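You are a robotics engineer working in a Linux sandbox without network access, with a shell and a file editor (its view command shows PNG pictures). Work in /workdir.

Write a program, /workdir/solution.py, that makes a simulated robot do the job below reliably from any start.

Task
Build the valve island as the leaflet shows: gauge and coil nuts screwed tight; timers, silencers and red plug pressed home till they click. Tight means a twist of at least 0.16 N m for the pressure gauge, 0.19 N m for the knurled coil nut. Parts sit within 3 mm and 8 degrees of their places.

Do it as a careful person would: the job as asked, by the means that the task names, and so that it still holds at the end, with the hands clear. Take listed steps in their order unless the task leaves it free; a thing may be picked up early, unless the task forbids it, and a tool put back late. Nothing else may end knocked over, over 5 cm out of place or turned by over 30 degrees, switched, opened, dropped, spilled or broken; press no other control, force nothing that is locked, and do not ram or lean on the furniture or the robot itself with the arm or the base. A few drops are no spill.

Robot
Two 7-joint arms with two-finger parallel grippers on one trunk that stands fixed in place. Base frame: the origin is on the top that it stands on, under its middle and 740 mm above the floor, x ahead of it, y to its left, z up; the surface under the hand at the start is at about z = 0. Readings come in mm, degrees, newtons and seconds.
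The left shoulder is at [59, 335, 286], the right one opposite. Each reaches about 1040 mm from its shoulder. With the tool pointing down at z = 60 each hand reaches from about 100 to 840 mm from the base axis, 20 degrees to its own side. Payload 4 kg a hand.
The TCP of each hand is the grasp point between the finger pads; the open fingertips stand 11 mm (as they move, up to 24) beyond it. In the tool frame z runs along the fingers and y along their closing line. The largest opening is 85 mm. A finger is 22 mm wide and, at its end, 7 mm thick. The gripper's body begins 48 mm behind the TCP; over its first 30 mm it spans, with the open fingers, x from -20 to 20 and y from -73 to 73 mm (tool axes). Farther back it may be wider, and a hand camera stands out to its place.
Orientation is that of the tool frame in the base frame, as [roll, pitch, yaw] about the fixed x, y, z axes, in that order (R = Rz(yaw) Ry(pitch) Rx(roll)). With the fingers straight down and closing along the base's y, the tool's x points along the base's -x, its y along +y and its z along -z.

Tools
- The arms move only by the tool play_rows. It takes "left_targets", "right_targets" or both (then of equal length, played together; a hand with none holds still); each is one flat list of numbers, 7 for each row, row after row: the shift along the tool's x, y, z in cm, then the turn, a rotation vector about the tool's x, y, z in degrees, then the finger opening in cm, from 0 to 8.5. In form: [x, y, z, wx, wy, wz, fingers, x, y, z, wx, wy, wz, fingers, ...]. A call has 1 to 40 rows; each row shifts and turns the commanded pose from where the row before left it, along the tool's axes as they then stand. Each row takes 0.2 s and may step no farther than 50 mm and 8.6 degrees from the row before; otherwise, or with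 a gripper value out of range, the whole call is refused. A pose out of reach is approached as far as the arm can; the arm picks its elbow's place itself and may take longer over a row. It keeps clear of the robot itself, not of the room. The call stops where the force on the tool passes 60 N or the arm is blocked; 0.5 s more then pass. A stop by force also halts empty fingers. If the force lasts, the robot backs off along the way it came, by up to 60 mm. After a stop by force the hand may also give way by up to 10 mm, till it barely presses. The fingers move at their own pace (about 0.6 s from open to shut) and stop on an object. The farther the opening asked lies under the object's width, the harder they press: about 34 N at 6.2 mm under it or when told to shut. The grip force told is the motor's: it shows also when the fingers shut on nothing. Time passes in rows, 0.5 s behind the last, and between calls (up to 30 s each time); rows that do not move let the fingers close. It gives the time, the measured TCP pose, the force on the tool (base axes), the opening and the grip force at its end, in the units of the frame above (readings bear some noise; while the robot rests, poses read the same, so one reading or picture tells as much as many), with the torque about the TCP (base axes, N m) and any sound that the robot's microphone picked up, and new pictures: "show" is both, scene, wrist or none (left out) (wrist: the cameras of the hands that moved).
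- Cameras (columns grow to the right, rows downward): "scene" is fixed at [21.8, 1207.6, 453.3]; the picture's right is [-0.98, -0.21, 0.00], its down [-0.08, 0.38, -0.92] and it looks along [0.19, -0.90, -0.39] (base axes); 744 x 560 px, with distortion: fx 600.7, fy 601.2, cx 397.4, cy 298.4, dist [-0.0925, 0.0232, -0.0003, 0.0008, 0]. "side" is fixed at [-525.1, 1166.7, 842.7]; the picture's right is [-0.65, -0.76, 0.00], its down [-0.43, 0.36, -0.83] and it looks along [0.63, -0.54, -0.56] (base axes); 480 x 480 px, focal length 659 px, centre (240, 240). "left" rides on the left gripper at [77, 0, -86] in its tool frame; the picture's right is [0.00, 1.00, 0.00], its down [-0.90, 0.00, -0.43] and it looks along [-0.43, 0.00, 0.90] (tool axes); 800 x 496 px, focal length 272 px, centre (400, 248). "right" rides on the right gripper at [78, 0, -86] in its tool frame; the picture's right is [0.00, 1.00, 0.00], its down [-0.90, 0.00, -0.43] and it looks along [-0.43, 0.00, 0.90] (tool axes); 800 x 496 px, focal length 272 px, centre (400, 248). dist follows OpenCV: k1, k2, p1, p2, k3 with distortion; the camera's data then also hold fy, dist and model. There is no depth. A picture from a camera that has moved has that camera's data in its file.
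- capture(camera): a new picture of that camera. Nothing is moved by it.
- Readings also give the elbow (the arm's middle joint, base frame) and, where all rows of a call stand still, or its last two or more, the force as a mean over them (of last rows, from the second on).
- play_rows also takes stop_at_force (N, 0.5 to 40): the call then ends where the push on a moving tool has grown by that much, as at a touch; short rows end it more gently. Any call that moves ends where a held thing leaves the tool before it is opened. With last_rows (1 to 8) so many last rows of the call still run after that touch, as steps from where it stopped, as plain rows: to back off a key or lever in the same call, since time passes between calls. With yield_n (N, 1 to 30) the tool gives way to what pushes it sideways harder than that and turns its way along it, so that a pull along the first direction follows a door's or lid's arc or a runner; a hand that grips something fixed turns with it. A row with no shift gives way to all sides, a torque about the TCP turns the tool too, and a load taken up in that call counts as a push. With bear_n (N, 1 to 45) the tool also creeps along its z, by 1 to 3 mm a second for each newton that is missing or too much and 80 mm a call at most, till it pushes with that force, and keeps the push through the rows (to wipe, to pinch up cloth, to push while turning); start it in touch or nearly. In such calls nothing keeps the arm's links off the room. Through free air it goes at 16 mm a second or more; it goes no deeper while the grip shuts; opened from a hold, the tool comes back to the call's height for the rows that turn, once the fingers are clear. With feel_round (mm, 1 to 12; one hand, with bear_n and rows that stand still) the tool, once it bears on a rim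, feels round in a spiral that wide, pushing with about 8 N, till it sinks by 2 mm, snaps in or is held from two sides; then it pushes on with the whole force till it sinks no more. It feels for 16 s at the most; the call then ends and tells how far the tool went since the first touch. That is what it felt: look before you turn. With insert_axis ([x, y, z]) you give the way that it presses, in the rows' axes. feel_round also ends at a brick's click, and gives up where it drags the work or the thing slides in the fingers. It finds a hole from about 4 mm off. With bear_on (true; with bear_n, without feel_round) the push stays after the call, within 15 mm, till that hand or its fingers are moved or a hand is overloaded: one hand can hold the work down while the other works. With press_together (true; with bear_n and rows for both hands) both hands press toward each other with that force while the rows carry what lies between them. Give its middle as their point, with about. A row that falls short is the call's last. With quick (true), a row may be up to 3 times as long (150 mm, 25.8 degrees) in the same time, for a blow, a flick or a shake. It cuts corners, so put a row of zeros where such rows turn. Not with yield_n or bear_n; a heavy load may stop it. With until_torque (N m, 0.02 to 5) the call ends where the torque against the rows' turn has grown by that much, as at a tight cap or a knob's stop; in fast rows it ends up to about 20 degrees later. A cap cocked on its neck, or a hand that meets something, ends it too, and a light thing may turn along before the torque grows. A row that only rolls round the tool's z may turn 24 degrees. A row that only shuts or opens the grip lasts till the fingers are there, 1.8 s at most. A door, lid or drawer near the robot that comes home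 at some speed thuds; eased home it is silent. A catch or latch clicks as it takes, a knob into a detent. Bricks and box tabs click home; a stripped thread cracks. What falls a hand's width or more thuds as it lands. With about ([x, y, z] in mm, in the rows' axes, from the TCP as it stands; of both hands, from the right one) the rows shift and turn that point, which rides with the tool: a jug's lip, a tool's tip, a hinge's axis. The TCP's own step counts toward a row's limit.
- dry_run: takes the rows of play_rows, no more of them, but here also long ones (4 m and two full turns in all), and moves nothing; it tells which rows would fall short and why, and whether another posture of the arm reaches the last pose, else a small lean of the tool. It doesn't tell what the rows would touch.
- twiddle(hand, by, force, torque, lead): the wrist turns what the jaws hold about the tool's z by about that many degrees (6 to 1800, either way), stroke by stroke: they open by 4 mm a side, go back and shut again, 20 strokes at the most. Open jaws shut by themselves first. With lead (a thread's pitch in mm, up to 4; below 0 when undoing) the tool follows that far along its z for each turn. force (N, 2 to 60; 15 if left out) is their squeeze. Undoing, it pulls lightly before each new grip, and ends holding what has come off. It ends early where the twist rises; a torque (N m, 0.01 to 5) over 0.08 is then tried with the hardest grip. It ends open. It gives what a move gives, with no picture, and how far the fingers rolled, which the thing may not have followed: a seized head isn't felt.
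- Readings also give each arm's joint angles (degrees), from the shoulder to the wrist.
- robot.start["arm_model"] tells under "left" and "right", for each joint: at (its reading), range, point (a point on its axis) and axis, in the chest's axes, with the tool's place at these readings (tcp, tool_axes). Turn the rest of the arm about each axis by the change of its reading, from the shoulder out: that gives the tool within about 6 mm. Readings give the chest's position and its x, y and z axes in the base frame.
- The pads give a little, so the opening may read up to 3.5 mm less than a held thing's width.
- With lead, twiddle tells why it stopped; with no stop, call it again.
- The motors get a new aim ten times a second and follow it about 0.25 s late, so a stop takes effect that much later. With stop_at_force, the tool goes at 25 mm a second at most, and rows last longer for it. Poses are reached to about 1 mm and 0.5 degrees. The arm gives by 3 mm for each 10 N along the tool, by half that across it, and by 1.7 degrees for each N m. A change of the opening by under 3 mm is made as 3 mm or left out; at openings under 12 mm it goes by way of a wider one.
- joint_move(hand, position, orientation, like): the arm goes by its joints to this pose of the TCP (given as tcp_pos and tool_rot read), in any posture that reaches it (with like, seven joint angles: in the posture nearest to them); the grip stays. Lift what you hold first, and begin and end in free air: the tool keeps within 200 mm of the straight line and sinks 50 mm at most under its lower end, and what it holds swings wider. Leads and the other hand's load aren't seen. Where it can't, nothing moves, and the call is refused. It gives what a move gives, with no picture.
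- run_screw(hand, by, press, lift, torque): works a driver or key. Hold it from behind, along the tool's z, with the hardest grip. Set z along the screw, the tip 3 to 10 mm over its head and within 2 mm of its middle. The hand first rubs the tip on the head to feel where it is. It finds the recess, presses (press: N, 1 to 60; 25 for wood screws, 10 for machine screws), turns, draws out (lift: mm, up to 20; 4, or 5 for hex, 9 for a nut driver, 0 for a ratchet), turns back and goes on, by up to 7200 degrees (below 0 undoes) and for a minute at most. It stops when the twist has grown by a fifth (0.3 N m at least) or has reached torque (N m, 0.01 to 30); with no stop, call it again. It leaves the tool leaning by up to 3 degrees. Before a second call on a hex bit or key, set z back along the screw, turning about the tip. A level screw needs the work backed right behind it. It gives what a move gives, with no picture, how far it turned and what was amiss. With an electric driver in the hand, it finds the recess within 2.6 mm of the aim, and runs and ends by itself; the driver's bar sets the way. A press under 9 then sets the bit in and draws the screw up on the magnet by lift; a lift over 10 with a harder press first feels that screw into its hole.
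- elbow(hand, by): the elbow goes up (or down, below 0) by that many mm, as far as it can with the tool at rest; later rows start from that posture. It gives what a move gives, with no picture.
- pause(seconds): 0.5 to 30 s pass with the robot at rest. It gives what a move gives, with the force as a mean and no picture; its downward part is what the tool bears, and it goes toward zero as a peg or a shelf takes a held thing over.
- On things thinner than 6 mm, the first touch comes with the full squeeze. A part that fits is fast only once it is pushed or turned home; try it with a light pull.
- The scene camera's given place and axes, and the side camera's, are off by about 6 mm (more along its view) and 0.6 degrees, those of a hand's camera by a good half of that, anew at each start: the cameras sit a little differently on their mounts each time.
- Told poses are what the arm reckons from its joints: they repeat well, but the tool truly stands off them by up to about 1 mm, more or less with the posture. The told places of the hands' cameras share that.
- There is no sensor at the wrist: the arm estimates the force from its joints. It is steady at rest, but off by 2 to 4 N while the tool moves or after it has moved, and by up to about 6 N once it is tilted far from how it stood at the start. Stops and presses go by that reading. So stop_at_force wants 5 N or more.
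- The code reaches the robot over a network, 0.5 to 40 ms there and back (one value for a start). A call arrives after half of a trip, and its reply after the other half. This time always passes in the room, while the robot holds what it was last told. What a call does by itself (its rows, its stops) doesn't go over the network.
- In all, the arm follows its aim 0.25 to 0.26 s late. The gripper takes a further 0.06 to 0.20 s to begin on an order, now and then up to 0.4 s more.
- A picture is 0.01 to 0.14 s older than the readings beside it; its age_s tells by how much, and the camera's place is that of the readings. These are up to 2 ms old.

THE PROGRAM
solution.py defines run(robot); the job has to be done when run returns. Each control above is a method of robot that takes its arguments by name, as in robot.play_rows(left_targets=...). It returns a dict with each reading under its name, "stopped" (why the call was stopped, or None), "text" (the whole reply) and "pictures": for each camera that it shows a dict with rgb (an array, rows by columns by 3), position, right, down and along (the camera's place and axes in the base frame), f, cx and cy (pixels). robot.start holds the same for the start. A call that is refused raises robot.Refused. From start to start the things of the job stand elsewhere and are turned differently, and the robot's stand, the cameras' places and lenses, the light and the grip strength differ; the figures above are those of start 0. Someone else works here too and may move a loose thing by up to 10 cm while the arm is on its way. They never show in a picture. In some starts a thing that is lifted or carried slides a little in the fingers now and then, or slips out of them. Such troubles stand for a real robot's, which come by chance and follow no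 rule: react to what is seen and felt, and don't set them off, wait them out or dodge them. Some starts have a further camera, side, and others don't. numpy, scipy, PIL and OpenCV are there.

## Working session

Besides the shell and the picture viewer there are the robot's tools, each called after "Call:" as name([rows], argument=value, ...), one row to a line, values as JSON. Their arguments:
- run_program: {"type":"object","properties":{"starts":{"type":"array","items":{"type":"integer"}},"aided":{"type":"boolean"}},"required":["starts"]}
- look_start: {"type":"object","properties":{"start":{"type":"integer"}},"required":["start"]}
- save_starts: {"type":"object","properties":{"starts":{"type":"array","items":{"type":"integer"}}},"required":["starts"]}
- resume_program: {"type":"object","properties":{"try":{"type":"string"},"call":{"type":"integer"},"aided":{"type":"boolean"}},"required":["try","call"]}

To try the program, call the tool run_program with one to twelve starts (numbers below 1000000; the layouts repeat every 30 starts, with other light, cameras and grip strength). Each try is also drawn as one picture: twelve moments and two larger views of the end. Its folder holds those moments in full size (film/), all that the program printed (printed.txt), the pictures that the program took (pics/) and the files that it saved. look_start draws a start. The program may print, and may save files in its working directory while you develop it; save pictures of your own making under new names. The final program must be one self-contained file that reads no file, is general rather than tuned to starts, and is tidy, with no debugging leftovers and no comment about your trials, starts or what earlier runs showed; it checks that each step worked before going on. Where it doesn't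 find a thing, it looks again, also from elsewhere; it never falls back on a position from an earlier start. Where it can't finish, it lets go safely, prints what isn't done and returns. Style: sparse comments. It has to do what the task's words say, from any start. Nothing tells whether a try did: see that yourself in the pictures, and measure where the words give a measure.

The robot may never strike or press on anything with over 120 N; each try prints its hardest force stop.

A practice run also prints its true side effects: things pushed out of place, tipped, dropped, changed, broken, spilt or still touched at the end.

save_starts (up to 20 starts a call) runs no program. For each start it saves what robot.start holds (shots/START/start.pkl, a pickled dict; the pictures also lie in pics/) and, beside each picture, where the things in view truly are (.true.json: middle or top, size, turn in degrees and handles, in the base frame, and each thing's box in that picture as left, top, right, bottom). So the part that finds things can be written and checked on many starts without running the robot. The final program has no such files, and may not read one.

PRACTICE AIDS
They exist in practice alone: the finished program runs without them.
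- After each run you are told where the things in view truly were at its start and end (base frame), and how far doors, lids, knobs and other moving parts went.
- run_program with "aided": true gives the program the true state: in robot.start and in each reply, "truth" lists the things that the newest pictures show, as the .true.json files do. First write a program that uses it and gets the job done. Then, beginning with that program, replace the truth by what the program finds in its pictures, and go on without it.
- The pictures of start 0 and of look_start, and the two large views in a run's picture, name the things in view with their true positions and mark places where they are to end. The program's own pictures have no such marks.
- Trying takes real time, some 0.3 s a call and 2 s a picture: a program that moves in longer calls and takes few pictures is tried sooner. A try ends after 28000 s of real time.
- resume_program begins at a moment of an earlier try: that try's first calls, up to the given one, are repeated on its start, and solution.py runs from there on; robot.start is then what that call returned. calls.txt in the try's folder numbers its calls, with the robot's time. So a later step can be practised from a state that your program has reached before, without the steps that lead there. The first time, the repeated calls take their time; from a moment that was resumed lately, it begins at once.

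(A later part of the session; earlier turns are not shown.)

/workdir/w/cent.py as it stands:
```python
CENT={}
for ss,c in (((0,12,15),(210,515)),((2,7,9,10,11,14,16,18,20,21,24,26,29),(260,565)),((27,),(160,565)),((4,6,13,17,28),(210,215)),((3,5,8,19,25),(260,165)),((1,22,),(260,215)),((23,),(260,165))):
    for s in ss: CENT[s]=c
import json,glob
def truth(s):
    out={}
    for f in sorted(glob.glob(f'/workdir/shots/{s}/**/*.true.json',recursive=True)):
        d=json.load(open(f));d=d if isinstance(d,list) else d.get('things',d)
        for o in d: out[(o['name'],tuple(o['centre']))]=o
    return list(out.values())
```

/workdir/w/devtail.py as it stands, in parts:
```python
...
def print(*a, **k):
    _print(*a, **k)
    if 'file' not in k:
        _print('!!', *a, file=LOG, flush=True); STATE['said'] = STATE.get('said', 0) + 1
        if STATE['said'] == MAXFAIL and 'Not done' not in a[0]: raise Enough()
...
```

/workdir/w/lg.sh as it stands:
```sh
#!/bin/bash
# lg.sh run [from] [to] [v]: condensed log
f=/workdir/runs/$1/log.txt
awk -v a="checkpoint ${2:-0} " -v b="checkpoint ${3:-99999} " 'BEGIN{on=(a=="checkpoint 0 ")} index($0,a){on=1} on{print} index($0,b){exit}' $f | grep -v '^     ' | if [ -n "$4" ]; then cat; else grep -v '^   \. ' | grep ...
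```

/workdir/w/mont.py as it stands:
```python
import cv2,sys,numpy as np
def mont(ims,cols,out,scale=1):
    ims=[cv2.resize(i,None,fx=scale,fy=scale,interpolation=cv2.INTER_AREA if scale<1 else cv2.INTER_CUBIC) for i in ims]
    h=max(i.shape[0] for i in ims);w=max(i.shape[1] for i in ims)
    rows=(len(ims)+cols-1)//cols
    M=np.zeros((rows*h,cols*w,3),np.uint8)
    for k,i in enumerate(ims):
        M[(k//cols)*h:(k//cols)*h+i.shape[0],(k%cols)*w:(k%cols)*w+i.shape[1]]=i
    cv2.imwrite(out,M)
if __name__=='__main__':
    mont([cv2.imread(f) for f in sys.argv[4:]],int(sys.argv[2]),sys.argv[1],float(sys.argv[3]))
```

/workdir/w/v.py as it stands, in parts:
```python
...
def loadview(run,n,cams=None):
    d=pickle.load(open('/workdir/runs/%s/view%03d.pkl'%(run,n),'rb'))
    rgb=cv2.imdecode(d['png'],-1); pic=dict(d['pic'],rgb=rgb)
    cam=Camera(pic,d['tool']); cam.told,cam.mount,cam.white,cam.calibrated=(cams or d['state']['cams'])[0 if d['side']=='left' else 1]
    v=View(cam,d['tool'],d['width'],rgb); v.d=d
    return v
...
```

```bash
cd /workdir && cat w/v.py; W=200 bash w/lg.sh 019_start17 256 330 | head -60; W=200 bash w/lg.sh 019_start14 250 300 | head -30;  W=200 bash w/lg.sh 019_start21 284 330 | head -30
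```

```text
exec(open('/workdir/w/load.py').read())
def loadview(run,n,cams=None):
    d=pickle.load(open('/workdir/runs/%s/view%03d.pkl'%(run,n),'rb'))
    rgb=cv2.imdecode(d['png'],-1); pic=dict(d['pic'],rgb=rgb)
    cam=Camera(pic,d['tool']); cam.told,cam.mount,cam.white,cam.calibrated=(cams or d['state']['cams'])[0 if d['side']=='left' else 1]
    v=View(cam,d['tool'],d['width'],rgb); v.d=d
    return v
def station(d):
    s=Station(); s.base=d['state']['base']; s.fitted,s.loose=([Thing(ORDER[k].body,p,ORDER[k]) for k,p in l] for l in d['state']['parts']); return s
def held(v):
    k,g=v.d['held']; return Thing(ORDER[k].body,v.tool@inv(g),ORDER[k])
== checkpoint 256 fitted 6 cpu 59
found coil nut [409.92,268.35,7.01] <[409.9, 268.3, 0.0] z[0.0, 0.0, 1.0] x[1.0, -0.0, -0.0]> 0.44
pick right coil nut [409.92,268.35,7.01] cost 24.25 <[403.8, 264.8, 29.4] z[0.22, 0.13, -0.97] x[0.84, 0.48, 0.26]> [64.0,59.0,66.0,-12.0,44.0,41.0] 25 10
confirm coil nut [0.06,0.84,-0.12] 179.98 0.62
put True <[252.2, 270.3, 68.1] z[0.0, 0.0, 1.0] x[1.0, -0.01, -0.0]> cost 24.24 <[252.2, 263.9, 97.6] z[0.0, 0.26, -0.97] x[0.01, 0.97, 0.26]> [70.0,45.0,82.0,8.0,39.0,-26.0]
   truth in hand [0.22,-0.26,0.22] 12.00 0
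in hand [0.68,-0.1,0.06] [0.0,1.08,0.0] 9.58 [-7.72,-0.1,0.3] [-0.03,-26.43,-0.01] 10.92 
local base [-0.97,0.14,0.1] 0.73
enter [0.54,0.76,-1.96] 
let go at 7.11 False
stroke 240.00 False 1825.00 [-0.15, 0.22, -0.01] 41.70 
stroke 240.00 False 1585.00 [-0.31, 0.14, 0.06] 41.70 
stroke 240.00 False 1345.00 [-0.37, 0.18, -0.15] 41.70 
stroke 240.00 False 1105.00 [-0.14, -0.15, -0.26] 42.30 
stroke 240.00 False 865.00 [0.13, -0.29, -0.13] 41.10 
stroke 240.00 False 625.00 [-0.18, 0.0, -0.09] 41.80 
stroke 120.00 True 505.00 [-0.08, 0.41, -0.03] 42.00 
stroke 45.00 True 460.00 [-0.05, 0.43, -0.1] 41.70 
stroke 120.00 False 340.00 [0.04, 0.38, 0.01] 42.00 
stroke 240.00 False 100.00 [-0.08, -0.18, 0.0] 41.20 
stroke 96.00 True 4.00 [-0.17, 0.48, -0.22] 42.20 
stroke 22.50 True -18.50 [0.03, 0.21, -0.2] 42.20 
stroke 22.50 True -41.00 [-0.09, 0.27, 0.14] 41.50 
== checkpoint 310 fitted 7 cpu 61
pick right timer [192.35,-48.08,15.22] cost 8.23 <[192.4, -48.0, 30.8] z[-0.0, -0.0, -1.0] x[-0.25, 0.97, -0.0]> [65.0,32.0,131.0,0.0,17.0,-40.0] 27 10
confirm timer [-0.25,0.33,-0.12] 0.10 0.39
put True <[219.5, 158.5, 52.1] z[0.0, 0.0, 1.0] x[1.0, -0.01, -0.0]> cost 5.97 <[219.9, 158.5, 82.8] z[-0.0, -0.0, -1.0] x[-1.0, 0.01, 0.0]> [72.0,42.0,90.0,0.0,48.0,-108.0]
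   truth in hand [0.65,0.6,-0.23] 89.00 0
in hand [0.46,-0.02,-0.1] [-0.31,-0.1,0.16] 20.55 [0.19,-0.03,0.39] [-0.27,0.21,0.15] 17.95 
local base [0.37,-0.17,-0.2] 0.59
enter [-0.85,0.67,-0.19] 
let go at 0.31 True
== checkpoint 328 fitted 8 cpu 61
pick right timer [236.69,327.89,15.23] cost 61.07 <[237.0, 339.0, 45.6] z[0.0, 0.0, -1.0] x[0.03, 1.0, 0.0]> [75.0,68.0,38.0,0.0,74.0,-13.0] 27 5
confirm timer [-1.05,0.3,0.1] 0.47 0.50
put False <[384.9, 223.5, 0.0] z[0.0, 0.0, 1.0] x[0.0, 1.0, 0.0]> cost 46.21 <[385.0, 234.6, 46.1] z[-0.0, -0.0, -1.0] x[0.0, 1.0, -0.0]> [60.0,61.0,54.0,0.0,65.0,-30.0]
   truth in hand [0.24,0.38,-0.67] 0.00 0
in hand [-0.16,-0.27,0.33] [-0.02,0.18,-0.04] 16.79 [-0.61,-0.27,1.26] [-0.01,0.53,-0.05] 17.62 
== checkpoint 343 fitted 8 cpu 68
pick right timer [384.29,223.56,15.25] cost 6.35 <[384.2, 223.5, 30.9] z[0.01, 0.0, -1.0] x[0.01, 1.0, 0.0]> [60.0,60.0,59.0,-0.0,61.0,-30.0] 27 10
confirm timer [0.53,0.31,-0.15] 0.37 0.58
put True <[220.2, 270.5, 52.1] z[0.0, 0.0, 1.0] x[1.0, -0.01, -0.0]> cost 6.15 <[220.8, 270.5, 83.1] z[-0.0, -0.0, -1.0] x[-1.0, 0.01, 0.0]> [75.0,54.0,63.0,0.0,63.0,-105.0]
   truth in hand [-0.42,0.15,-0.15] 90.00 1
in hand [0.62,-0.15,0.05] [0.02,0.35,-0.11] 21.87 [0.66,-0.15,-0.01] [0.01,0.33,-0.13] 21.94 
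local base [-0.12,-0.08,-0.33] 0.70
enter [-0.45,0.82,-0.09] 
let go at 0.11 True
== checkpoint 360 fitted 9 cpu 69
pick right timer [291.4,135.6,15.23] cost 64.00 <[301.2, 124.5, 40.9] z[0.0, 0.0, -1.0] x[-0.66, 0.75, 0.0]> [62.0,46.0,92.0,0.0,43.0,-70.0] 27 5
confirm timer [0.22,0.42,-0.05] 0.34 0.58
put False <[334.3, 123.8, 0.1] z[0.0, 0.0, 1.0] x[0.87, 0.5, 0.0]> cost 47.66 <[341.5, 111.3, 40.6] z[-0.0, 0.0, -1.0] x[-0.5, 0.87, 0.0]> [57.0,46.0,90.0,0.0,44.0,-63.0]
   truth in hand [-0.29,-0.03,-0.43] 121.00 0
in hand [-0.19,-0.31,0.24] [0.0,0.05,-0.2] 28.97 [-0.28,-0.31,0.49] [0.0,0.12,-0.22] 28.98 
== checkpoint 375 fitted 9 cpu 75
pick right timer [334.49,124.24,15.2] cost 8.57 <[334.5, 124.2, 30.8] z[-0.0, 0.0, -1.0] x[0.87, 0.5, -0.0]> [59.0,48.0,88.0,0.0,44.0,29.0] 27 10
confirm timer [-0.16,0.57,-0.2] 0.61 0.63
put True <[219.9, 214.5, 52.1] z[0.0, 0.0, 1.0] x[1.0, -0.01, -0.0]> cost 7.66 <[219.7, 214.5, 82.7] z[-0.0, -0.0, -1.0] x[1.0, -0.01, -0.0]> [74.0,47.0,77.0,0.0,55.0,74.0]
   truth in hand [0.21,-0.35,0.06] 89.00 1
in hand [0.83,-0.09,0.14] [-0.23,0.9,0.13] 19.91 [0.05,-0.09,0.89] [-0.23,0.55,0.13] 17.77 
local base [0.29,0.19,-0.35] 0.54
== checkpoint 250 fitted 6 cpu 26
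local base [0.01,-0.43,0.02] 0.62
height coil nut [0.01,-0.03,-0.6] 0.08 0.50
stroke 46.15 True 2153.85 [0.17, 0.0, 0.3] 43.30 
stroke 7.50 True 2146.35 [0.29, -0.07, 0.18] 42.90 
stroke 7.50 True 2138.85 [0.27, -0.09, 0.17] 42.30 
stroke 7.50 True 2131.35 [-0.12, -0.02, 0.17] 42.50 
stroke 7.50 True 2123.85 [-0.01, -0.14, 0.02] 42.50 
stroke 0.00 True 2123.85 [-0.15, -0.24, -0.14] 42.80 
local base [-0.11,1.1,-0.25] 0.72
height coil nut [-0.26,0.03,-0.15] 0.22 0.43
== checkpoint 296 fitted 7 cpu 35
pick left timer [116.27,462.41,15.19] cost 17.56 <[111.8, 471.8, 29.0] z[0.21, -0.45, -0.87] x[-0.37, 0.78, -0.5]> [93.0,39.0,138.0,-21.0,32.0,-2.0] 27 10
confirm timer [-0.22,-0.15,-0.23] 0.57 0.71
put True <[270.2, 620.8, 52.1] z[0.0, -0.0, 1.0] x[1.0, -0.0, -0.0]> cost 14.12 <[259.4, 620.8, 81.1] z[0.5, -0.0, -0.87] x[-0.87, 0.0, -0.5]> [81.0,30.0,134.0,-72.0,31.0,-31.0]
   truth in hand [0.0,0.13,-0.2] -90.00 0
in hand [0.46,0.01,0.64] [-0.07,-0.02,0.08] 21.91 [6.47,0.05,4.04] [-0.11,30.68,0.13] 13.67 
local base [-0.52,0.04,-0.02] 0.57
enter [0.94,0.34,0.22] 
let go at -0.59 True
== checkpoint 313 fitted 8 cpu 36
pick left timer [193.76,382.9,15.23] cost 23.89 <[203.5, 386.8, 29.0] z[-0.47, -0.19, -0.86] x[0.8, 0.32, -0.5]> [22.0,40.0,133.0,-0.0,37.0,0.0] 27 10
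confirm timer [0.45,-0.27,-0.14] 0.18 0.71
put True <[269.9, 508.8, 52.1] z[0.0, -0.0, 1.0] x[1.0, -0.0, -0.0]> cost 18.01 <[279.9, 508.8, 81.6] z[-0.5, 0.0, -0.87] x[0.87, -0.0, -0.5]> [25.0,37.0,112.0,15.0,59.0,15.0]
   truth in hand [-0.03,-0.27,-0.44] 90.00 0
in hand [0.84,-0.06,-0.0] [0.01,0.23,-0.06] 13.78 [-7.49,-0.0,4.94] [0.01,14.58,-0.01] 15.72 
local base [0.85,0.23,0.5] 0.45
enter [0.68,0.23,-0.64] 
let go at -1.06 True
== checkpoint 330 fitted 9 cpu 36
== checkpoint 284 fitted 6 cpu 34
local base [0.53,-0.1,-0.26] 0.56
height coil nut [-0.1,-0.0,0.17] 0.01 0.30
local base [0.1,0.55,0.27] 0.61
height coil nut [0.31,0.26,2.8] 0.18 0.56
stroke 161.54 True 2038.46 [-0.52, 0.04, 0.16] 34.30 
stroke 7.50 True 2030.96 [0.07, 0.12, 0.07] 34.30 
stroke 7.50 True 2023.46 [-0.08, 0.26, 0.1] 35.10 
stroke 7.50 True 2015.96 [-0.18, 0.42, 0.28] 34.80 
stroke 37.50 True 1978.46 [-0.27, 0.25, 0.02] 34.60 
stroke 7.50 True 1970.96 [-0.29, 0.23, 0.06] 34.40 
local base [-0.05,-0.19,-0.31] 0.60
height coil nut [-0.19,0.15,-0.13] 0.09 0.37
== checkpoint 329 fitted 7 cpu 42
pick left timer [433.88,448.75,15.26] cost 6.40 <[433.8, 448.8, 30.9] z[0.01, -0.0, -1.0] x[-0.71, 0.71, -0.01]> [18.0,37.0,117.0,-1.0,26.0,-116.0] 27 10
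confirm timer [0.31,0.55,-0.17] 0.36 0.66
put True <[270.1, 508.7, 52.0] z[-0.0, -0.0, 1.0] x[1.0, -0.0, 0.0]> cost 5.82 <[269.2, 508.7, 82.4] z[0.0, 0.0, -1.0] x[-1.0, 0.0, -0.0]> [41.0,21.0,136.0,-0.0,24.0,-139.0]
   truth in hand [-1.12,0.58,0.65] 90.00 0
in hand [0.58,0.04,0.13] [0.13,0.78,-0.11] 19.20 [0.51,0.03,0.27] [0.13,0.85,-0.12] 19.06 
local base [0.13,-0.06,-0.19] 0.51
enter [0.27,0.85,-0.42] 
let go at -0.42 True
== checkpoint 346 fitted 8 cpu 42
pick left timer [426.09,311.4,15.24] cost 7.64 <[426.1, 311.5, 30.9] z[0.0, -0.01, -1.0] x[0.99, -0.13, 0.0]> [-3.0,35.0,122.0,-1.0,23.0,6.0] 27 10
confirm timer [0.42,0.67,-0.09] 1.04 0.53
put True <[270.5, 620.7, 52.1] z[-0.0, -0.0, 1.0] x[1.0, -0.0, 0.0]> cost 6.24 <[270.7, 620.7, 83.0] z[0.0, 0.0, -1.0] x[1.0, -0.0, 0.0]> [54.0,27.0,121.0,-0.0,32.0,54.0]
   truth in hand [-0.59,0.19,0.05] 90.00 1
in hand [-0.14,-0.03,0.54] [-0.05,1.01,0.09] 17.94 [-0.24,-0.03,0.72] [-0.05,1.13,0.08] 17.92 
local base [-0.39,0.14,-0.09] 0.58
enter [-0.39,0.2,-0.53] 
```

```bash
cd /workdir && cat w/load.py | head -40; cat > w/t1.py <<'E'
exec(open('/workdir/w/v.py').read())
ims=[]
for n in (36,37):
    v=loadview('019_start17',n)
    print([ (o['name'],o['centre'],o['yaw'],o['tilt'],o.get('size')) for o in v.d['truth'] if 'nut' in o['name']])
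    rgb=cv2.imdecode(v.d['png'],-1)
    ims.append(cv2.resize(rgb[120:400,280:520],None,fx=3,fy=3,interpolation=cv2.INTER_CUBIC))
cv2.imwrite('m.png',np.hstack(ims)[...,::-1])
E
python w/t1.py
```

```text
import sys,glob,pickle,time
sys.path.insert(0,'/workdir/w')
from mont import mont
VERBOSE=0
def fmt(a):
    import numpy as np
    if isinstance(a,np.ndarray) and a.shape==(4,4): return '<%s z%s x%s>'%(a[:3,3].round(1).tolist(),a[:3,2].round(2).tolist(),a[:3,0].round(2).tolist())
    if isinstance(a,np.ndarray): return str(a.astype(float).round(2).tolist())
    if isinstance(a,float): return '%.2f'%a
    return str(a)
def note(*a,quiet=False):
    if VERBOSE>quiet: print(*map(fmt,a))
for f in sorted(glob.glob('/workdir/src/*.py')): exec(compile(open(f).read(),f,'exec'))
exec(open('/workdir/w/cent.py').read())
np.set_printoptions(suppress=True,precision=2,linewidth=160)
def draw(v,things,scale=1,gamma=.8,crop=None,col=(255,0,255)):
    im=cv2.resize((255*(v.image[...,::-1].clip(0,255)/255.)**gamma).astype(np.uint8),None,fx=scale,fy=scale,interpolation=cv2.INTER_CUBIC)
    for t in things:
        P=apply(t.pose,t.body.edges(apply(inv(t.pose),v.eye))[0]);P=P[v.sees(P,[o for o in things if o is not t])]
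        for p in (v.project(P)+.5)*scale-.5: cv2.circle(im,tuple(int(a) for a in np.round(p)),1 if scale>3.5 else 0,col,-1)
    if crop: im=cv2.getRectSubPix(im,crop,tuple(np.round(v.project(things[0].middle)*scale)+.5))
    return im
def oldviews(files):
    cam=None;V=[]
    for f in files:
        d=pickle.load(open('/workdir/runs/'+f+'.pkl','rb'));tool=d['tool'] if 'tool' in d else frame(d['R'],d['p'])
        cam=cam or Camera(d['pic'],tool);V.append(View(cam,tool,d.get('width',85),d['pic']['rgb']))
    return cam,V
[('knurled coil nut', [252.0, 215.0, 75.0], 21.0, 0, [25.0, 25.0, 14.0]), ('knurled coil nut', [252.0, 159.0, 75.0], -66.0, 0, [25.0, 25.0, 14.0]), ('knurled coil nut', [288.0, 200.0, 7.0], 139.0, 0, [25.0, 25.0, 14.0]), ('brass thumb nut', [342.0, -100.0, 7.0], 180.0, 0, [28.0, 28.0, 14.0])]
[('knurled coil nut', [252.0, 215.0, 75.0], 21.0, 0, [25.0, 25.0, 14.0]), ('knurled coil nut', [252.0, 159.0, 75.0], -66.0, 0, [25.0, 25.0, 14.0]), ('knurled coil nut', [253.0, 270.0, 101.0], 90.0, 2, [25.0, 25.0, 14.0]), ('brass thumb nut', [342.0, -100.0, 7.0], 180.0, 0, [28.0, 28.0, 14.0])]
```

View /workdir/m.png

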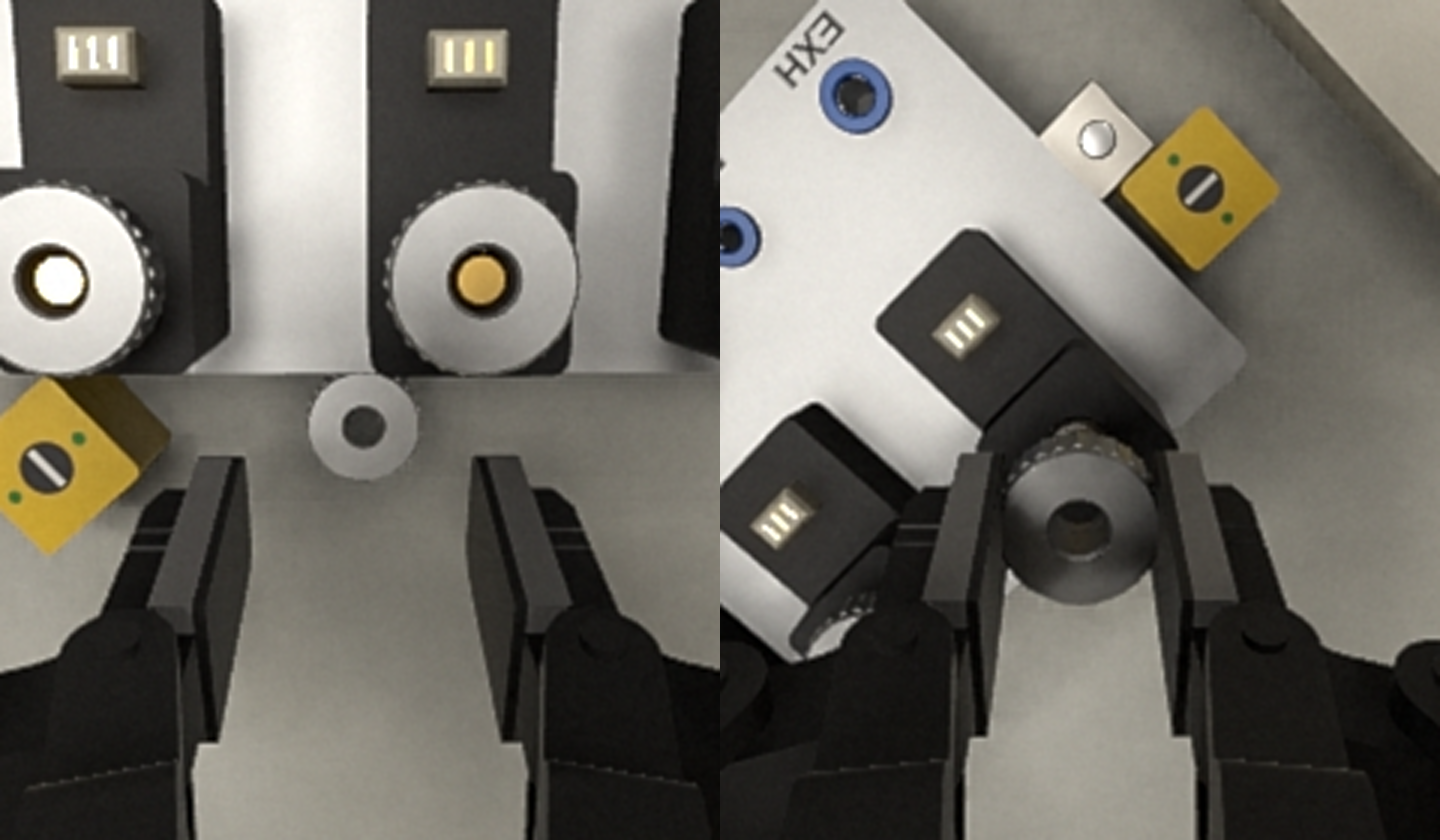

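```bash
cd /workdir && for s in 0 4 8 12 14 17 21 28; do awk -v s=$s '/^pick/{k=$3" "$4} /^   \. /{prev=$0} /^enter/{if (k ~ /nut|gauge/) print s, k, $2, $3, "|", substr(prev, index(prev," e "), 60), (prev ~ /STOP/ ? "STOP" : "")}' runs/019_start$s/log.txt; done | cut -c1-150
```

```text
0 pressure gauge [0.38,-1.21,-4.86]  |  e [0.3,-1.1,0.6] 0.3 F [0.4,-1.9,1.2] Tz 0.07 w 39.30 q [-7 STOP
0 coil nut [0.74,0.63,-1.05]  |  e [0.6,0.6,2.8] 0.5 F [2.0,-0.3,-0.8] Tz 0.17 w 24.80 q [-6 STOP
0 coil nut [0.23,0.69,-1.51]  |  e [0.2,0.7,2.3] 0.5 F [-0.1,-1.2,0.5] Tz 0.16 w 24.40 q [-3 STOP
0 coil nut [0.29,0.82,-0.93]  |  e [0.3,0.8,2.9] 0.3 F [-0.8,-1.2,-0.2] Tz 0.25 w 24.80 q [- STOP
4 pressure gauge [0.03,0.07,-5.04]  |  e [-0.1,-0.0,0.5] 0.3 F [-0.4,-1.9,0.4] Tz -0.07 w 39.50 q  
4 coil nut [-0.4,0.49,-1.51]  |  e [-0.4,0.5,2.3] 0.3 F [0.2,-2.2,7.2] Tz 0.00 w 24.80 q [75 
4 coil nut [-0.52,-0.15,-0.96]  |  e [-0.4,-0.2,2.8] 0.4 F [-3.1,0.9,1.2] Tz 0.03 w 24.80 q [5 STOP
4 coil nut [-0.05,0.05,-1.98]  |  e [-0.1,0.0,1.8] 0.2 F [-1.3,-0.9,7.6] Tz -0.01 w 24.80 q [ 
8 pressure gauge [-0.19,0.11,-4.05]  |  e [-0.3,0.2,1.4] 0.2 F [0.7,1.6,-0.5] Tz 0.09 w 39.20 q [60 
8 coil nut [-0.09,0.62,-1.94]  |  e [-0.1,0.6,1.9] 0.3 F [-3.0,-2.8,3.6] Tz 0.20 w 24.90 q [7 
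8 coil nut [-0.73,0.66,-2.29]  |  e [-0.7,0.7,1.5] 0.4 F [0.9,3.9,-1.2] Tz -0.01 w 24.90 q [5 STOP
8 coil nut [-0.28,-0.2,-2.02]  |  e [-0.3,-0.2,1.8] 0.5 F [0.8,-2.0,1.8] Tz -0.12 w 24.40 q [ 
12 pressure gauge [0.17,-0.13,1.14]  |  e [0.1,-0.3,6.7] 0.5 F [1.6,2.4,1.4] Tz -0.13 w 40.00 q [-9 STOP
12 pressure gauge [0.05,0.93,-4.57]  |  e [0.1,0.9,0.9] 0.1 F [3.1,4.6,4.9] Tz -0.14 w 40.00 q [-93 
12 coil nut [-0.27,0.3,-1.43]  |  e [-0.3,0.3,2.4] 0.5 F [0.2,0.1,2.3] Tz -0.01 w 24.80 q [-6 STOP
12 coil nut [0.09,0.25,1.54]  |  e [0.1,0.3,5.3] 0.4 F [1.5,1.5,2.0] Tz -0.08 w 24.40 q [-57 STOP
12 coil nut [0.09,0.32,1.32]  |  e [0.1,0.2,5.1] 0.1 F [1.2,1.0,0.9] Tz -0.20 w 24.40 q [-57 STOP
12 coil nut [0.01,0.67,1.54]  |  e [-0.0,0.7,5.3] 0.1 F [1.1,0.6,0.1] Tz -0.03 w 24.40 q [-5 STOP
12 coil nut [-0.58,0.11,-1.44] felt |  e [-0.8,-0.7,-3.0] 0.8 F [3.5,5.8,9.8] Tz -0.20 w 24.40 q [ 
12 coil nut [-0.19,0.4,-1.65]  |  e [-0.2,0.4,2.1] 0.3 F [1.2,-0.4,2.9] Tz 0.08 w 24.80 q [-4 STOP
14 pressure gauge [0.6,-0.74,-4.26]  |  e [0.4,-0.8,1.2] 0.3 F [1.2,0.2,-0.5] Tz 0.16 w 39.10 q [-1 STOP
14 coil nut [0.85,0.87,-1.3]  |  e [0.8,0.8,2.5] 0.3 F [0.1,1.8,1.5] Tz 0.16 w 24.30 q [-38, STOP
14 coil nut [-0.67,0.65,-1.48]  |  e [-0.6,0.6,2.3] 0.4 F [0.5,1.1,1.4] Tz 0.17 w 23.90 q [-38 STOP
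14 coil nut [0.13,-0.1,-1.57]  |  e [0.1,-0.1,2.2] 0.2 F [1.8,0.6,1.8] Tz 0.22 w 23.90 q [-78 STOP
17 pressure gauge [0.17,0.1,-4.16]  |  e [0.1,0.1,1.3] 0.5 F [0.9,0.8,3.5] Tz 0.06 w 39.60 q [70,6 
17 coil nut [0.16,0.73,-1.63]  |  e [0.1,0.7,2.2] 0.2 F [-0.9,-0.1,5.3] Tz 0.06 w 24.80 q [89 
17 coil nut [-0.36,0.65,-1.85]  |  e [-0.4,0.6,2.0] 0.6 F [-0.8,1.8,5.3] Tz -0.05 w 24.40 q [9 
17 coil nut [0.33,0.64,-1.76]  |  e [0.3,0.6,2.0] 0.5 F [0.4,-1.1,3.6] Tz 0.03 w 24.00 q [58, 
17 coil nut [0.54,0.76,-1.96]  |  e [0.5,0.7,1.8] 0.5 F [0.5,1.8,3.9] Tz 0.08 w 24.40 q [80,4 
21 pressure gauge [-0.13,-0.76,-5.32]  |  e [-0.1,-0.8,0.2] 0.6 F [2.5,-3.0,1.1] Tz 0.26 w 39.60 q [- STOP
21 coil nut [0.9,0.45,-0.76]  |  e [0.8,0.5,3.0] 0.5 F [2.0,-0.7,8.5] Tz 0.29 w 24.80 q [-43 
21 coil nut [0.9,0.45,-0.76]  |  e [0.9,0.4,3.0] 0.5 F [1.0,-0.3,2.0] Tz 0.27 w 24.80 q [-43 STOP
21 coil nut [0.9,0.45,-0.76]  |  e [0.9,0.4,3.0] 0.0 F [1.0,-0.5,1.7] Tz 0.26 w 24.80 q [-43 STOP
21 coil nut [0.78,0.67,-1.53] felt |  e [0.1,0.2,-0.8] 0.8 F [-0.6,0.7,9.1] Tz 0.27 w 24.80 q [-4 
21 coil nut [-0.52,0.64,-1.34]  |  e [-0.5,0.6,2.5] 0.3 F [-0.5,1.6,8.1] Tz 0.02 w 24.80 q [-4 
21 coil nut [0.05,0.19,-1.65]  |  e [0.0,0.2,2.1] 0.4 F [0.9,-0.8,4.7] Tz 0.05 w 24.80 q [-77 STOP
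28 pressure gauge [0.21,0.4,-3.77]  |  e [0.2,0.4,1.7] 0.0 F [-1.2,-1.4,1.6] Tz -0.10 w 39.20 q [7 
28 coil nut [0.3,0.32,-1.46]  |  e [0.3,0.3,2.3] 0.5 F [-0.5,-1.0,4.6] Tz -0.19 w 24.00 q [7 
28 coil nut [0.08,0.25,-1.28]  |  e [0.1,0.3,2.5] 0.2 F [-2.5,-0.6,4.8] Tz -0.04 w 24.80 q [3 
28 coil nut [0.3,0.03,-1.97]  |  e [0.3,-0.0,1.8] 0.6 F [0.2,-1.7,1.9] Tz -0.12 w 24.00 q [6 
```

```bash
cd /workdir && sed -n 1040,1110p runs/019_start27/log.txt | grep -v judged | cut -c1-220
```

```text
   . 403 t854 l n2 [334.5,485.4,81.4] e [-0.2,0.2,0.2] 0.2 F [-0.3,1.4,-2.8] Tz 0.18 w 33.20 q [27,40,19,138,70,34,10]
== checkpoint 403 fitted 9 cpu 58
pick left timer [335.16,498.09,13.56] cost 32.65 <[335.2, 506.8, 29.0] z[-0.0, -0.5, -0.87] x[0.0, -0.87, 0.5]> [50.0,45.0,110.0,-24.0,51.0,160.0] 27 10
   . 404 t858 l n17 [335.7,506.8,84.7] e [0.5,-0.0,0.7] 0.3 F [-0.8,1.9,1.0] Tz 0.18 w 37.20 q [-55,38,-8,109,-17,57,151]
view 51 <[335.7, 506.8, 84.7] z[-0.01, -0.49, -0.87] x[0.0, -0.87, 0.49]> [0.06,-0.16,0.02] [-0.15,0.65,-0.21]
confirm timer [0.42,1.05,-0.19] 0.30 0.66
   . 406 t859 l n1 [336.6,507.3,71.0] e [0.9,-0.6,-0.0] 0.4 F [-0.5,0.4,2.3] Tz 0.21 w 37.20 q [-55,40,-8,109,-17,55,151]
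   . 407 t861 l n6 [335.0,508.6,43.1] e [-0.7,0.7,0.1] 0.5 F [-0.5,2.1,2.8] Tz 0.25 w 37.20 q [-56,44,-8,110,-17,51,152]
   . 408 t862 l n2 [335.5,507.9,33.8] e [-0.2,0.0,-0.2] 0.5 F [-0.2,1.0,3.8] Tz 0.17 w 37.20 q [-56,45,-8,110,-17,50,153]
   . 409 t862 l n1 [336.4,506.9,29.5] e [0.7,-1.0,0.5] 0.5 F [-0.3,2.7,3.2] Tz 0.22 w 37.20 q [-55,45,-7,110,-18,50,154]
   . 410 t864 l n1 [336.4,506.9,29.5] e [0.7,-1.0,0.5] 0.5 F [-0.2,2.8,3.2] Tz 0.22 w 26.90 q [-55,45,-7,110,-18,50,154]
put True <[169.6, 508.8, 51.9] z[-0.0, -0.0, 1.0] x[1.0, -0.01, 0.0]> cost 30.61 <[153.7, 509.0, 74.9] z[0.87, -0.01, -0.5] x[-0.5, 0.01, -0.87]> [134.0,54.0,142.0,-55.0,49.0,16.0]
   . 411 t872 l n40 [153.5,510.4,94.3] e [-0.2,1.4,-0.1] 0.1 F [1.3,1.6,3.0] Tz 0.04 w 26.90 q [-100,61,48,144,-57,86,36]
view 52 <[153.5, 510.4, 94.3] z[0.87, -0.01, -0.5] x[-0.5, 0.01, -0.87]> [0.02,-0.01,-0.02] [0.28,0.22,0.97]
   truth in hand [0.59,-0.17,-0.49] -91.00 180
in hand [0.26,0.19,0.68] [-0.01,0.48,0.14] 19.10 [-4.64,-0.02,2.55] [-0.08,-13.57,0.08] 19.67 
local base [0.63,0.26,-0.34] 0.25
   . 413 t873 l n1 [153.4,510.2,94.1] e [-0.3,1.2,-0.3] 0.4 F [0.9,1.6,2.5] Tz 0.04 w 26.90 q [-100,62,47,143,-57,86,36]
   . 414 t874 l n2 [153.7,509.3,88.5] e [0.0,-0.0,0.1] 0.2 F [1.2,2.4,3.0] Tz 0.01 w 26.90 q [-100,63,47,143,-58,86,37]
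   . 415 t875 l n2 [153.8,509.1,84.7] e [0.1,-0.1,-0.2] 0.3 F [1.0,1.6,2.4] Tz 0.09 w 26.90 q [-101,64,46,143,-58,85,37]
   . 416 t876 l n4 [153.4,509.5,82.7] e [-0.3,0.2,1.8] 0.4 F [-0.1,2.6,7.2] Tz 0.07 w 26.90 q [-101,64,46,143,-59,85,38]
enter [-0.13,0.31,0.37] 
   . 417 t879 l n14 [153.4,509.3,82.0] e [0.0,-0.2,18.4] 0.4 F [-0.6,2.9,4.2] Tz -0.06 w 26.90 q [-101,64,46,143,-59,86,38] STOP the force on the tool changed by as 
   . 418 t896 l n3 [152.6,512.3,82.2] e [-0.8,3.0,0.2] 0.0 F [-3.8,0.5,11.7] Tz 0.08 w 26.90 q [-102,64,45,142,-59,85,37] the left tool went since the first touch: [-1.0, 2.9, -0.1]
let go at 7.49 False
   . 419 t897 l n1 [152.5,512.3,82.2] e [-0.1,0.0,4.7] 0.0 F [-0.6,1.6,2.1] Tz 0.12 w 33.20 q [-102,64,45,142,-59,85,37]
   . 420 t898 l n2 [154.0,512.4,134.4] e [1.4,0.1,1.9] 0.7 F [-0.6,2.8,-0.2] Tz -0.08 w 33.20 q [-98,52,50,144,-51,87,28]
view 53 <[154.0, 512.4, 134.4] z[0.87, -0.02, -0.49] x[-0.49, -0.0, -0.87]> [0.04,-0.12,-0.02] [0.28,-0.31,0.98]
local base [0.65,1.43,-0.24] 0.34
height timer [0.02,0.78,7.24] 1.37 0.37
   . 422 t900 l n1 [153.7,512.6,134.6] e [1.1,0.3,2.1] 0.5 F [1.3,1.9,1.6] Tz 0.07 w 33.20 q [-119,43,20,143,-51,68,13]
   . 423 t905 l n24 [165.9,508.5,140.6] e [0.1,-0.6,0.3] 0.3 F [-0.2,1.6,0.5] Tz 0.22 w 0.00 q [-58,8,-11,137,13,43,37]
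   . 424 t906 l n4 [165.4,508.8,124.9] e [-0.4,-0.3,-0.4] 0.2 F [-0.5,2.8,2.7] Tz 0.28 w 0.00 q [-58,11,-10,138,15,39,35]
   . 425 t907 l n2 [166.0,509.3,118.6] e [0.2,0.2,-0.7] 0.1 F [-1.0,0.7,2.9] Tz 0.20 w 0.00 q [-57,12,-10,139,16,37,34]
   . 426 t911 l n22 [166.4,510.1,113.7] e [0.4,0.8,21.7] 0.4 F [0.1,1.5,2.9] Tz 0.25 w 0.00 q [-57,13,-10,139,17,36,33] STOP the force on the tool changed by as 
   . 427 t912 l n2 [165.9,509.2,168.2] e [-0.5,-0.9,-0.5] 0.2 F [-1.4,3.0,-1.0] Tz 0.22 w 0.00 q [-58,4,-11,134,11,49,40]
view 54 <[165.9, 509.2, 168.2] z[-0.17, 0.01, -0.99] x[0.99, -0.0, -0.17]> [0.12,-0.13,0.03] [-1.1,1.08,-0.16]
local base [1.03,-0.12,-0.08] 0.60
height timer [0.02,0.6,10.35] 0.39 0.28
   . 429 t914 l n5 [142.9,492.6,201.7] e [0.5,0.2,-0.4] 0.5 F [1.5,1.5,0.1] Tz 0.18 w 0.00 q [-66,-9,-2,136,0,53,34]
view 55 <[142.9, 492.6, 201.7] z[-0.01, -0.0, -1.0] x[0.87, 0.5, -0.01]> [0.13,-0.14,0.03] [-1.36,0.31,-0.55]
local base [0.84,0.09,0.2] 0.79
height timer [-0.4,0.37,10.4] 0.56 0.20
trouble 
!! Trying again: the timer didn't stay on its seat.
== checkpoint 430 fitted 9 cpu 59
   . 431 t916 l n5 [146.7,492.8,139.5] e [0.1,0.7,0.4] 0.4 F [-0.5,-0.3,2.6] Tz 0.21 w 0.00 q [-55,9,-11,138,16,45,31]
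```

```bash
cd /workdir && grep -n -v -E '^   \. |judged|^view' runs/019_start27/log.txt | awk -F: '$1<1045' | grep -E 'found timer|timer|checkpoint|truth|in hand|put ' | tail -32 | cut -c1-240; python - <<'E'
import json,glob
for f in sorted(glob.glob('/workdir/shots/27/*.true.json')+glob.glob('/workdir/shots/27/pics/*.true.json'))[:1]:
    print(f)
exec(open('/workdir/w/v.py').read())
for o in truth(27): 
    if 'timer' in o['name']: print(o)
E
```

```text
890:confirm timer [0.75,1.45,-0.12] 0.35 0.69
896:put True <[171.2, 620.8, 51.9] z[-0.0, -0.0, 1.0] x[1.0, -0.01, 0.0]> cost 13.16 <[165.2, 620.9, 82.6] z[0.26, -0.0, -0.97] x[-0.97, 0.01, -0.26]> [85.0,24.0,133.0,-36.0,26.0,-61.0]
899:   truth in hand [-0.06,-0.21,-0.29] 88.00 1
907:in hand [0.37,0.08,0.15] [-0.13,0.93,0.2] 20.96 [0.17,0.09,0.43] [-0.16,0.98,0.23] 20.93 
919:== checkpoint 349 fitted 9 cpu 37
920:pick left timer [349.47,463.55,15.27] cost 88.53 <[349.2, 477.3, 27.5] z[0.01, -0.7, -0.71] x[0.01, -0.71, 0.7]> [52.0,54.0,103.0,-30.0,64.0,164.0] 27 10
926:confirm timer [1.79,2.17,-0.09] 90.84 0.51
927:pick left timer [351.26,465.72,15.53] cost 125.51 <[351.2, 466.1, 29.4] z[0.0, -0.02, -1.0] x[0.0, -1.0, 0.02]> [26.0,33.0,130.0,-4.0,18.0,121.0] 27 10
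934:confirm timer [-0.75,0.57,-0.1] 1.18 0.51
940:put False <[336.9, 672.5, 30.3] z[-0.0, 0.0, -1.0] x[0.5, -0.87, -0.0]> cost 121.61 <[337.5, 672.9, 29.2] z[0.0, 0.0, -1.0] x[0.87, 0.5, 0.0]> [51.0,41.0,107.0,0.0,32.0,21.0]
943:   truth in hand [0.23,0.08,-0.26] -60.00 1
951:in hand [0.19,0.01,0.63] [-0.08,-0.71,0.1] 14.77 [6.57,-0.01,-0.05] [-0.02,-45.65,0.03] 13.02 
958:== checkpoint 367 fitted 9 cpu 43
959:pick left timer [337.32,672.97,15.25] cost 82.83 <[330.5, 684.9, 27.4] z[0.35, -0.61, -0.71] x[0.36, -0.61, 0.7]> [73.0,61.0,80.0,-32.0,76.0,151.0] 27 10
965:confirm timer [0.21,1.04,-0.08] 89.97 0.47
966:pick left timer [337.53,674.01,15.24] cost 122.09 <[337.6, 674.0, 29.2] z[-0.01, -0.0, -1.0] x[0.5, -0.87, -0.0]> [51.0,41.0,107.0,0.0,32.0,111.0] 27 10
972:confirm timer [0.13,-1.15,-0.05] 0.26 0.48
978:put False <[336.9, 672.5, 30.3] z[-0.0, 0.0, -1.0] x[0.5, -0.87, -0.0]> cost 121.61 <[336.4, 672.3, 28.6] z[0.0, 0.0, -1.0] x[0.87, 0.5, 0.0]> [51.0,41.0,108.0,0.0,32.0,21.0]
981:   truth in hand [0.35,0.01,0.23] 29.00 0
989:in hand [0.27,0.26,0.36] [0.0,-0.03,0.17] 16.60 [-6.58,-0.05,8.57] [-0.07,-6.3,0.09] 9.22 
996:== checkpoint 384 fitted 9 cpu 49
997:pick left timer [337.41,673.01,15.18] cost 82.87 <[330.4, 684.9, 27.3] z[0.36, -0.61, -0.71] x[0.36, -0.61, 0.71]> [74.0,61.0,80.0,-32.0,76.0,152.0] 27 10
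1003:confirm timer [0.11,0.54,-0.05] 90.33 0.47
1004:pick left timer [337.52,673.55,15.18] cost 122.09 <[337.5, 673.5, 29.1] z[0.0, 0.0, -1.0] x[0.5, -0.87, -0.0]> [51.0,41.0,107.0,-0.0,32.0,111.0] 27 10
1010:confirm timer [-0.38,-0.21,-0.18] 89.34 0.44
1011:pick left timer [337.14,673.34,15.27] cost 82.52 <[330.4, 685.3, 27.5] z[0.35, -0.61, -0.71] x[0.35, -0.62, 0.7]> [73.0,61.0,79.0,-31.0,76.0,152.0] 27 10
1017:confirm timer [0.37,0.52,-0.03] 0.35 0.47
1023:put False <[334.5, 482.4, 13.5] z[0.0, 1.0, 0.0] x[0.0, 0.0, -1.0]> cost 76.25 <[334.5, 485.7, 27.4] z[0.0, 0.71, -0.71] x[0.0, -0.71, -0.71]> [-13.0,50.0,137.0,84.0,44.0,-10.0]
1026:   truth in hand [0.11,1.18,-0.56] 0.00 90
1034:in hand [-0.12,0.18,0.64] [-0.1,-0.07,0.27] 17.21 [-0.64,0.2,1.36] [-0.13,-0.22,0.3] 17.56 
1041:== checkpoint 403 fitted 9 cpu 58
1042:pick left timer [335.16,498.09,13.56] cost 32.65 <[335.2, 506.8, 29.0] z[-0.0, -0.5, -0.87] x[0.0, -0.87, 0.5]> [50.0,45.0,110.0,-24.0,51.0,160.0] 27 10
/workdir/shots/27/pics/000_left.true.json
{'name': 'yellow cycle timer', 'centre': [350.0, 466.0, 15.0], 'size': [27.0, 27.0, 30.0], 'yaw': -180.0, 'tilt': 0, 'foot_top_z': [0.0, 30.0], 'box': [219, 224, 234, 243]}
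{'name': 'yellow cycle timer', 'centre': [319.0, 342.0, 15.0], 'size': [27.0, 27.0, 30.0], 'yaw': -35.0, 'tilt': 0, 'foot_top_z': [0.0, 30.0], 'box': [269, 212, 281, 227]}
{'name': 'yellow cycle timer', 'centre': [369.0, 636.0, 15.0], 'size': [27.0, 27.0, 30.0], 'yaw': 95.0, 'tilt': 0, 'foot_top_z': [0.0, 30.0], 'box': [154, 251, 171, 271]}
```

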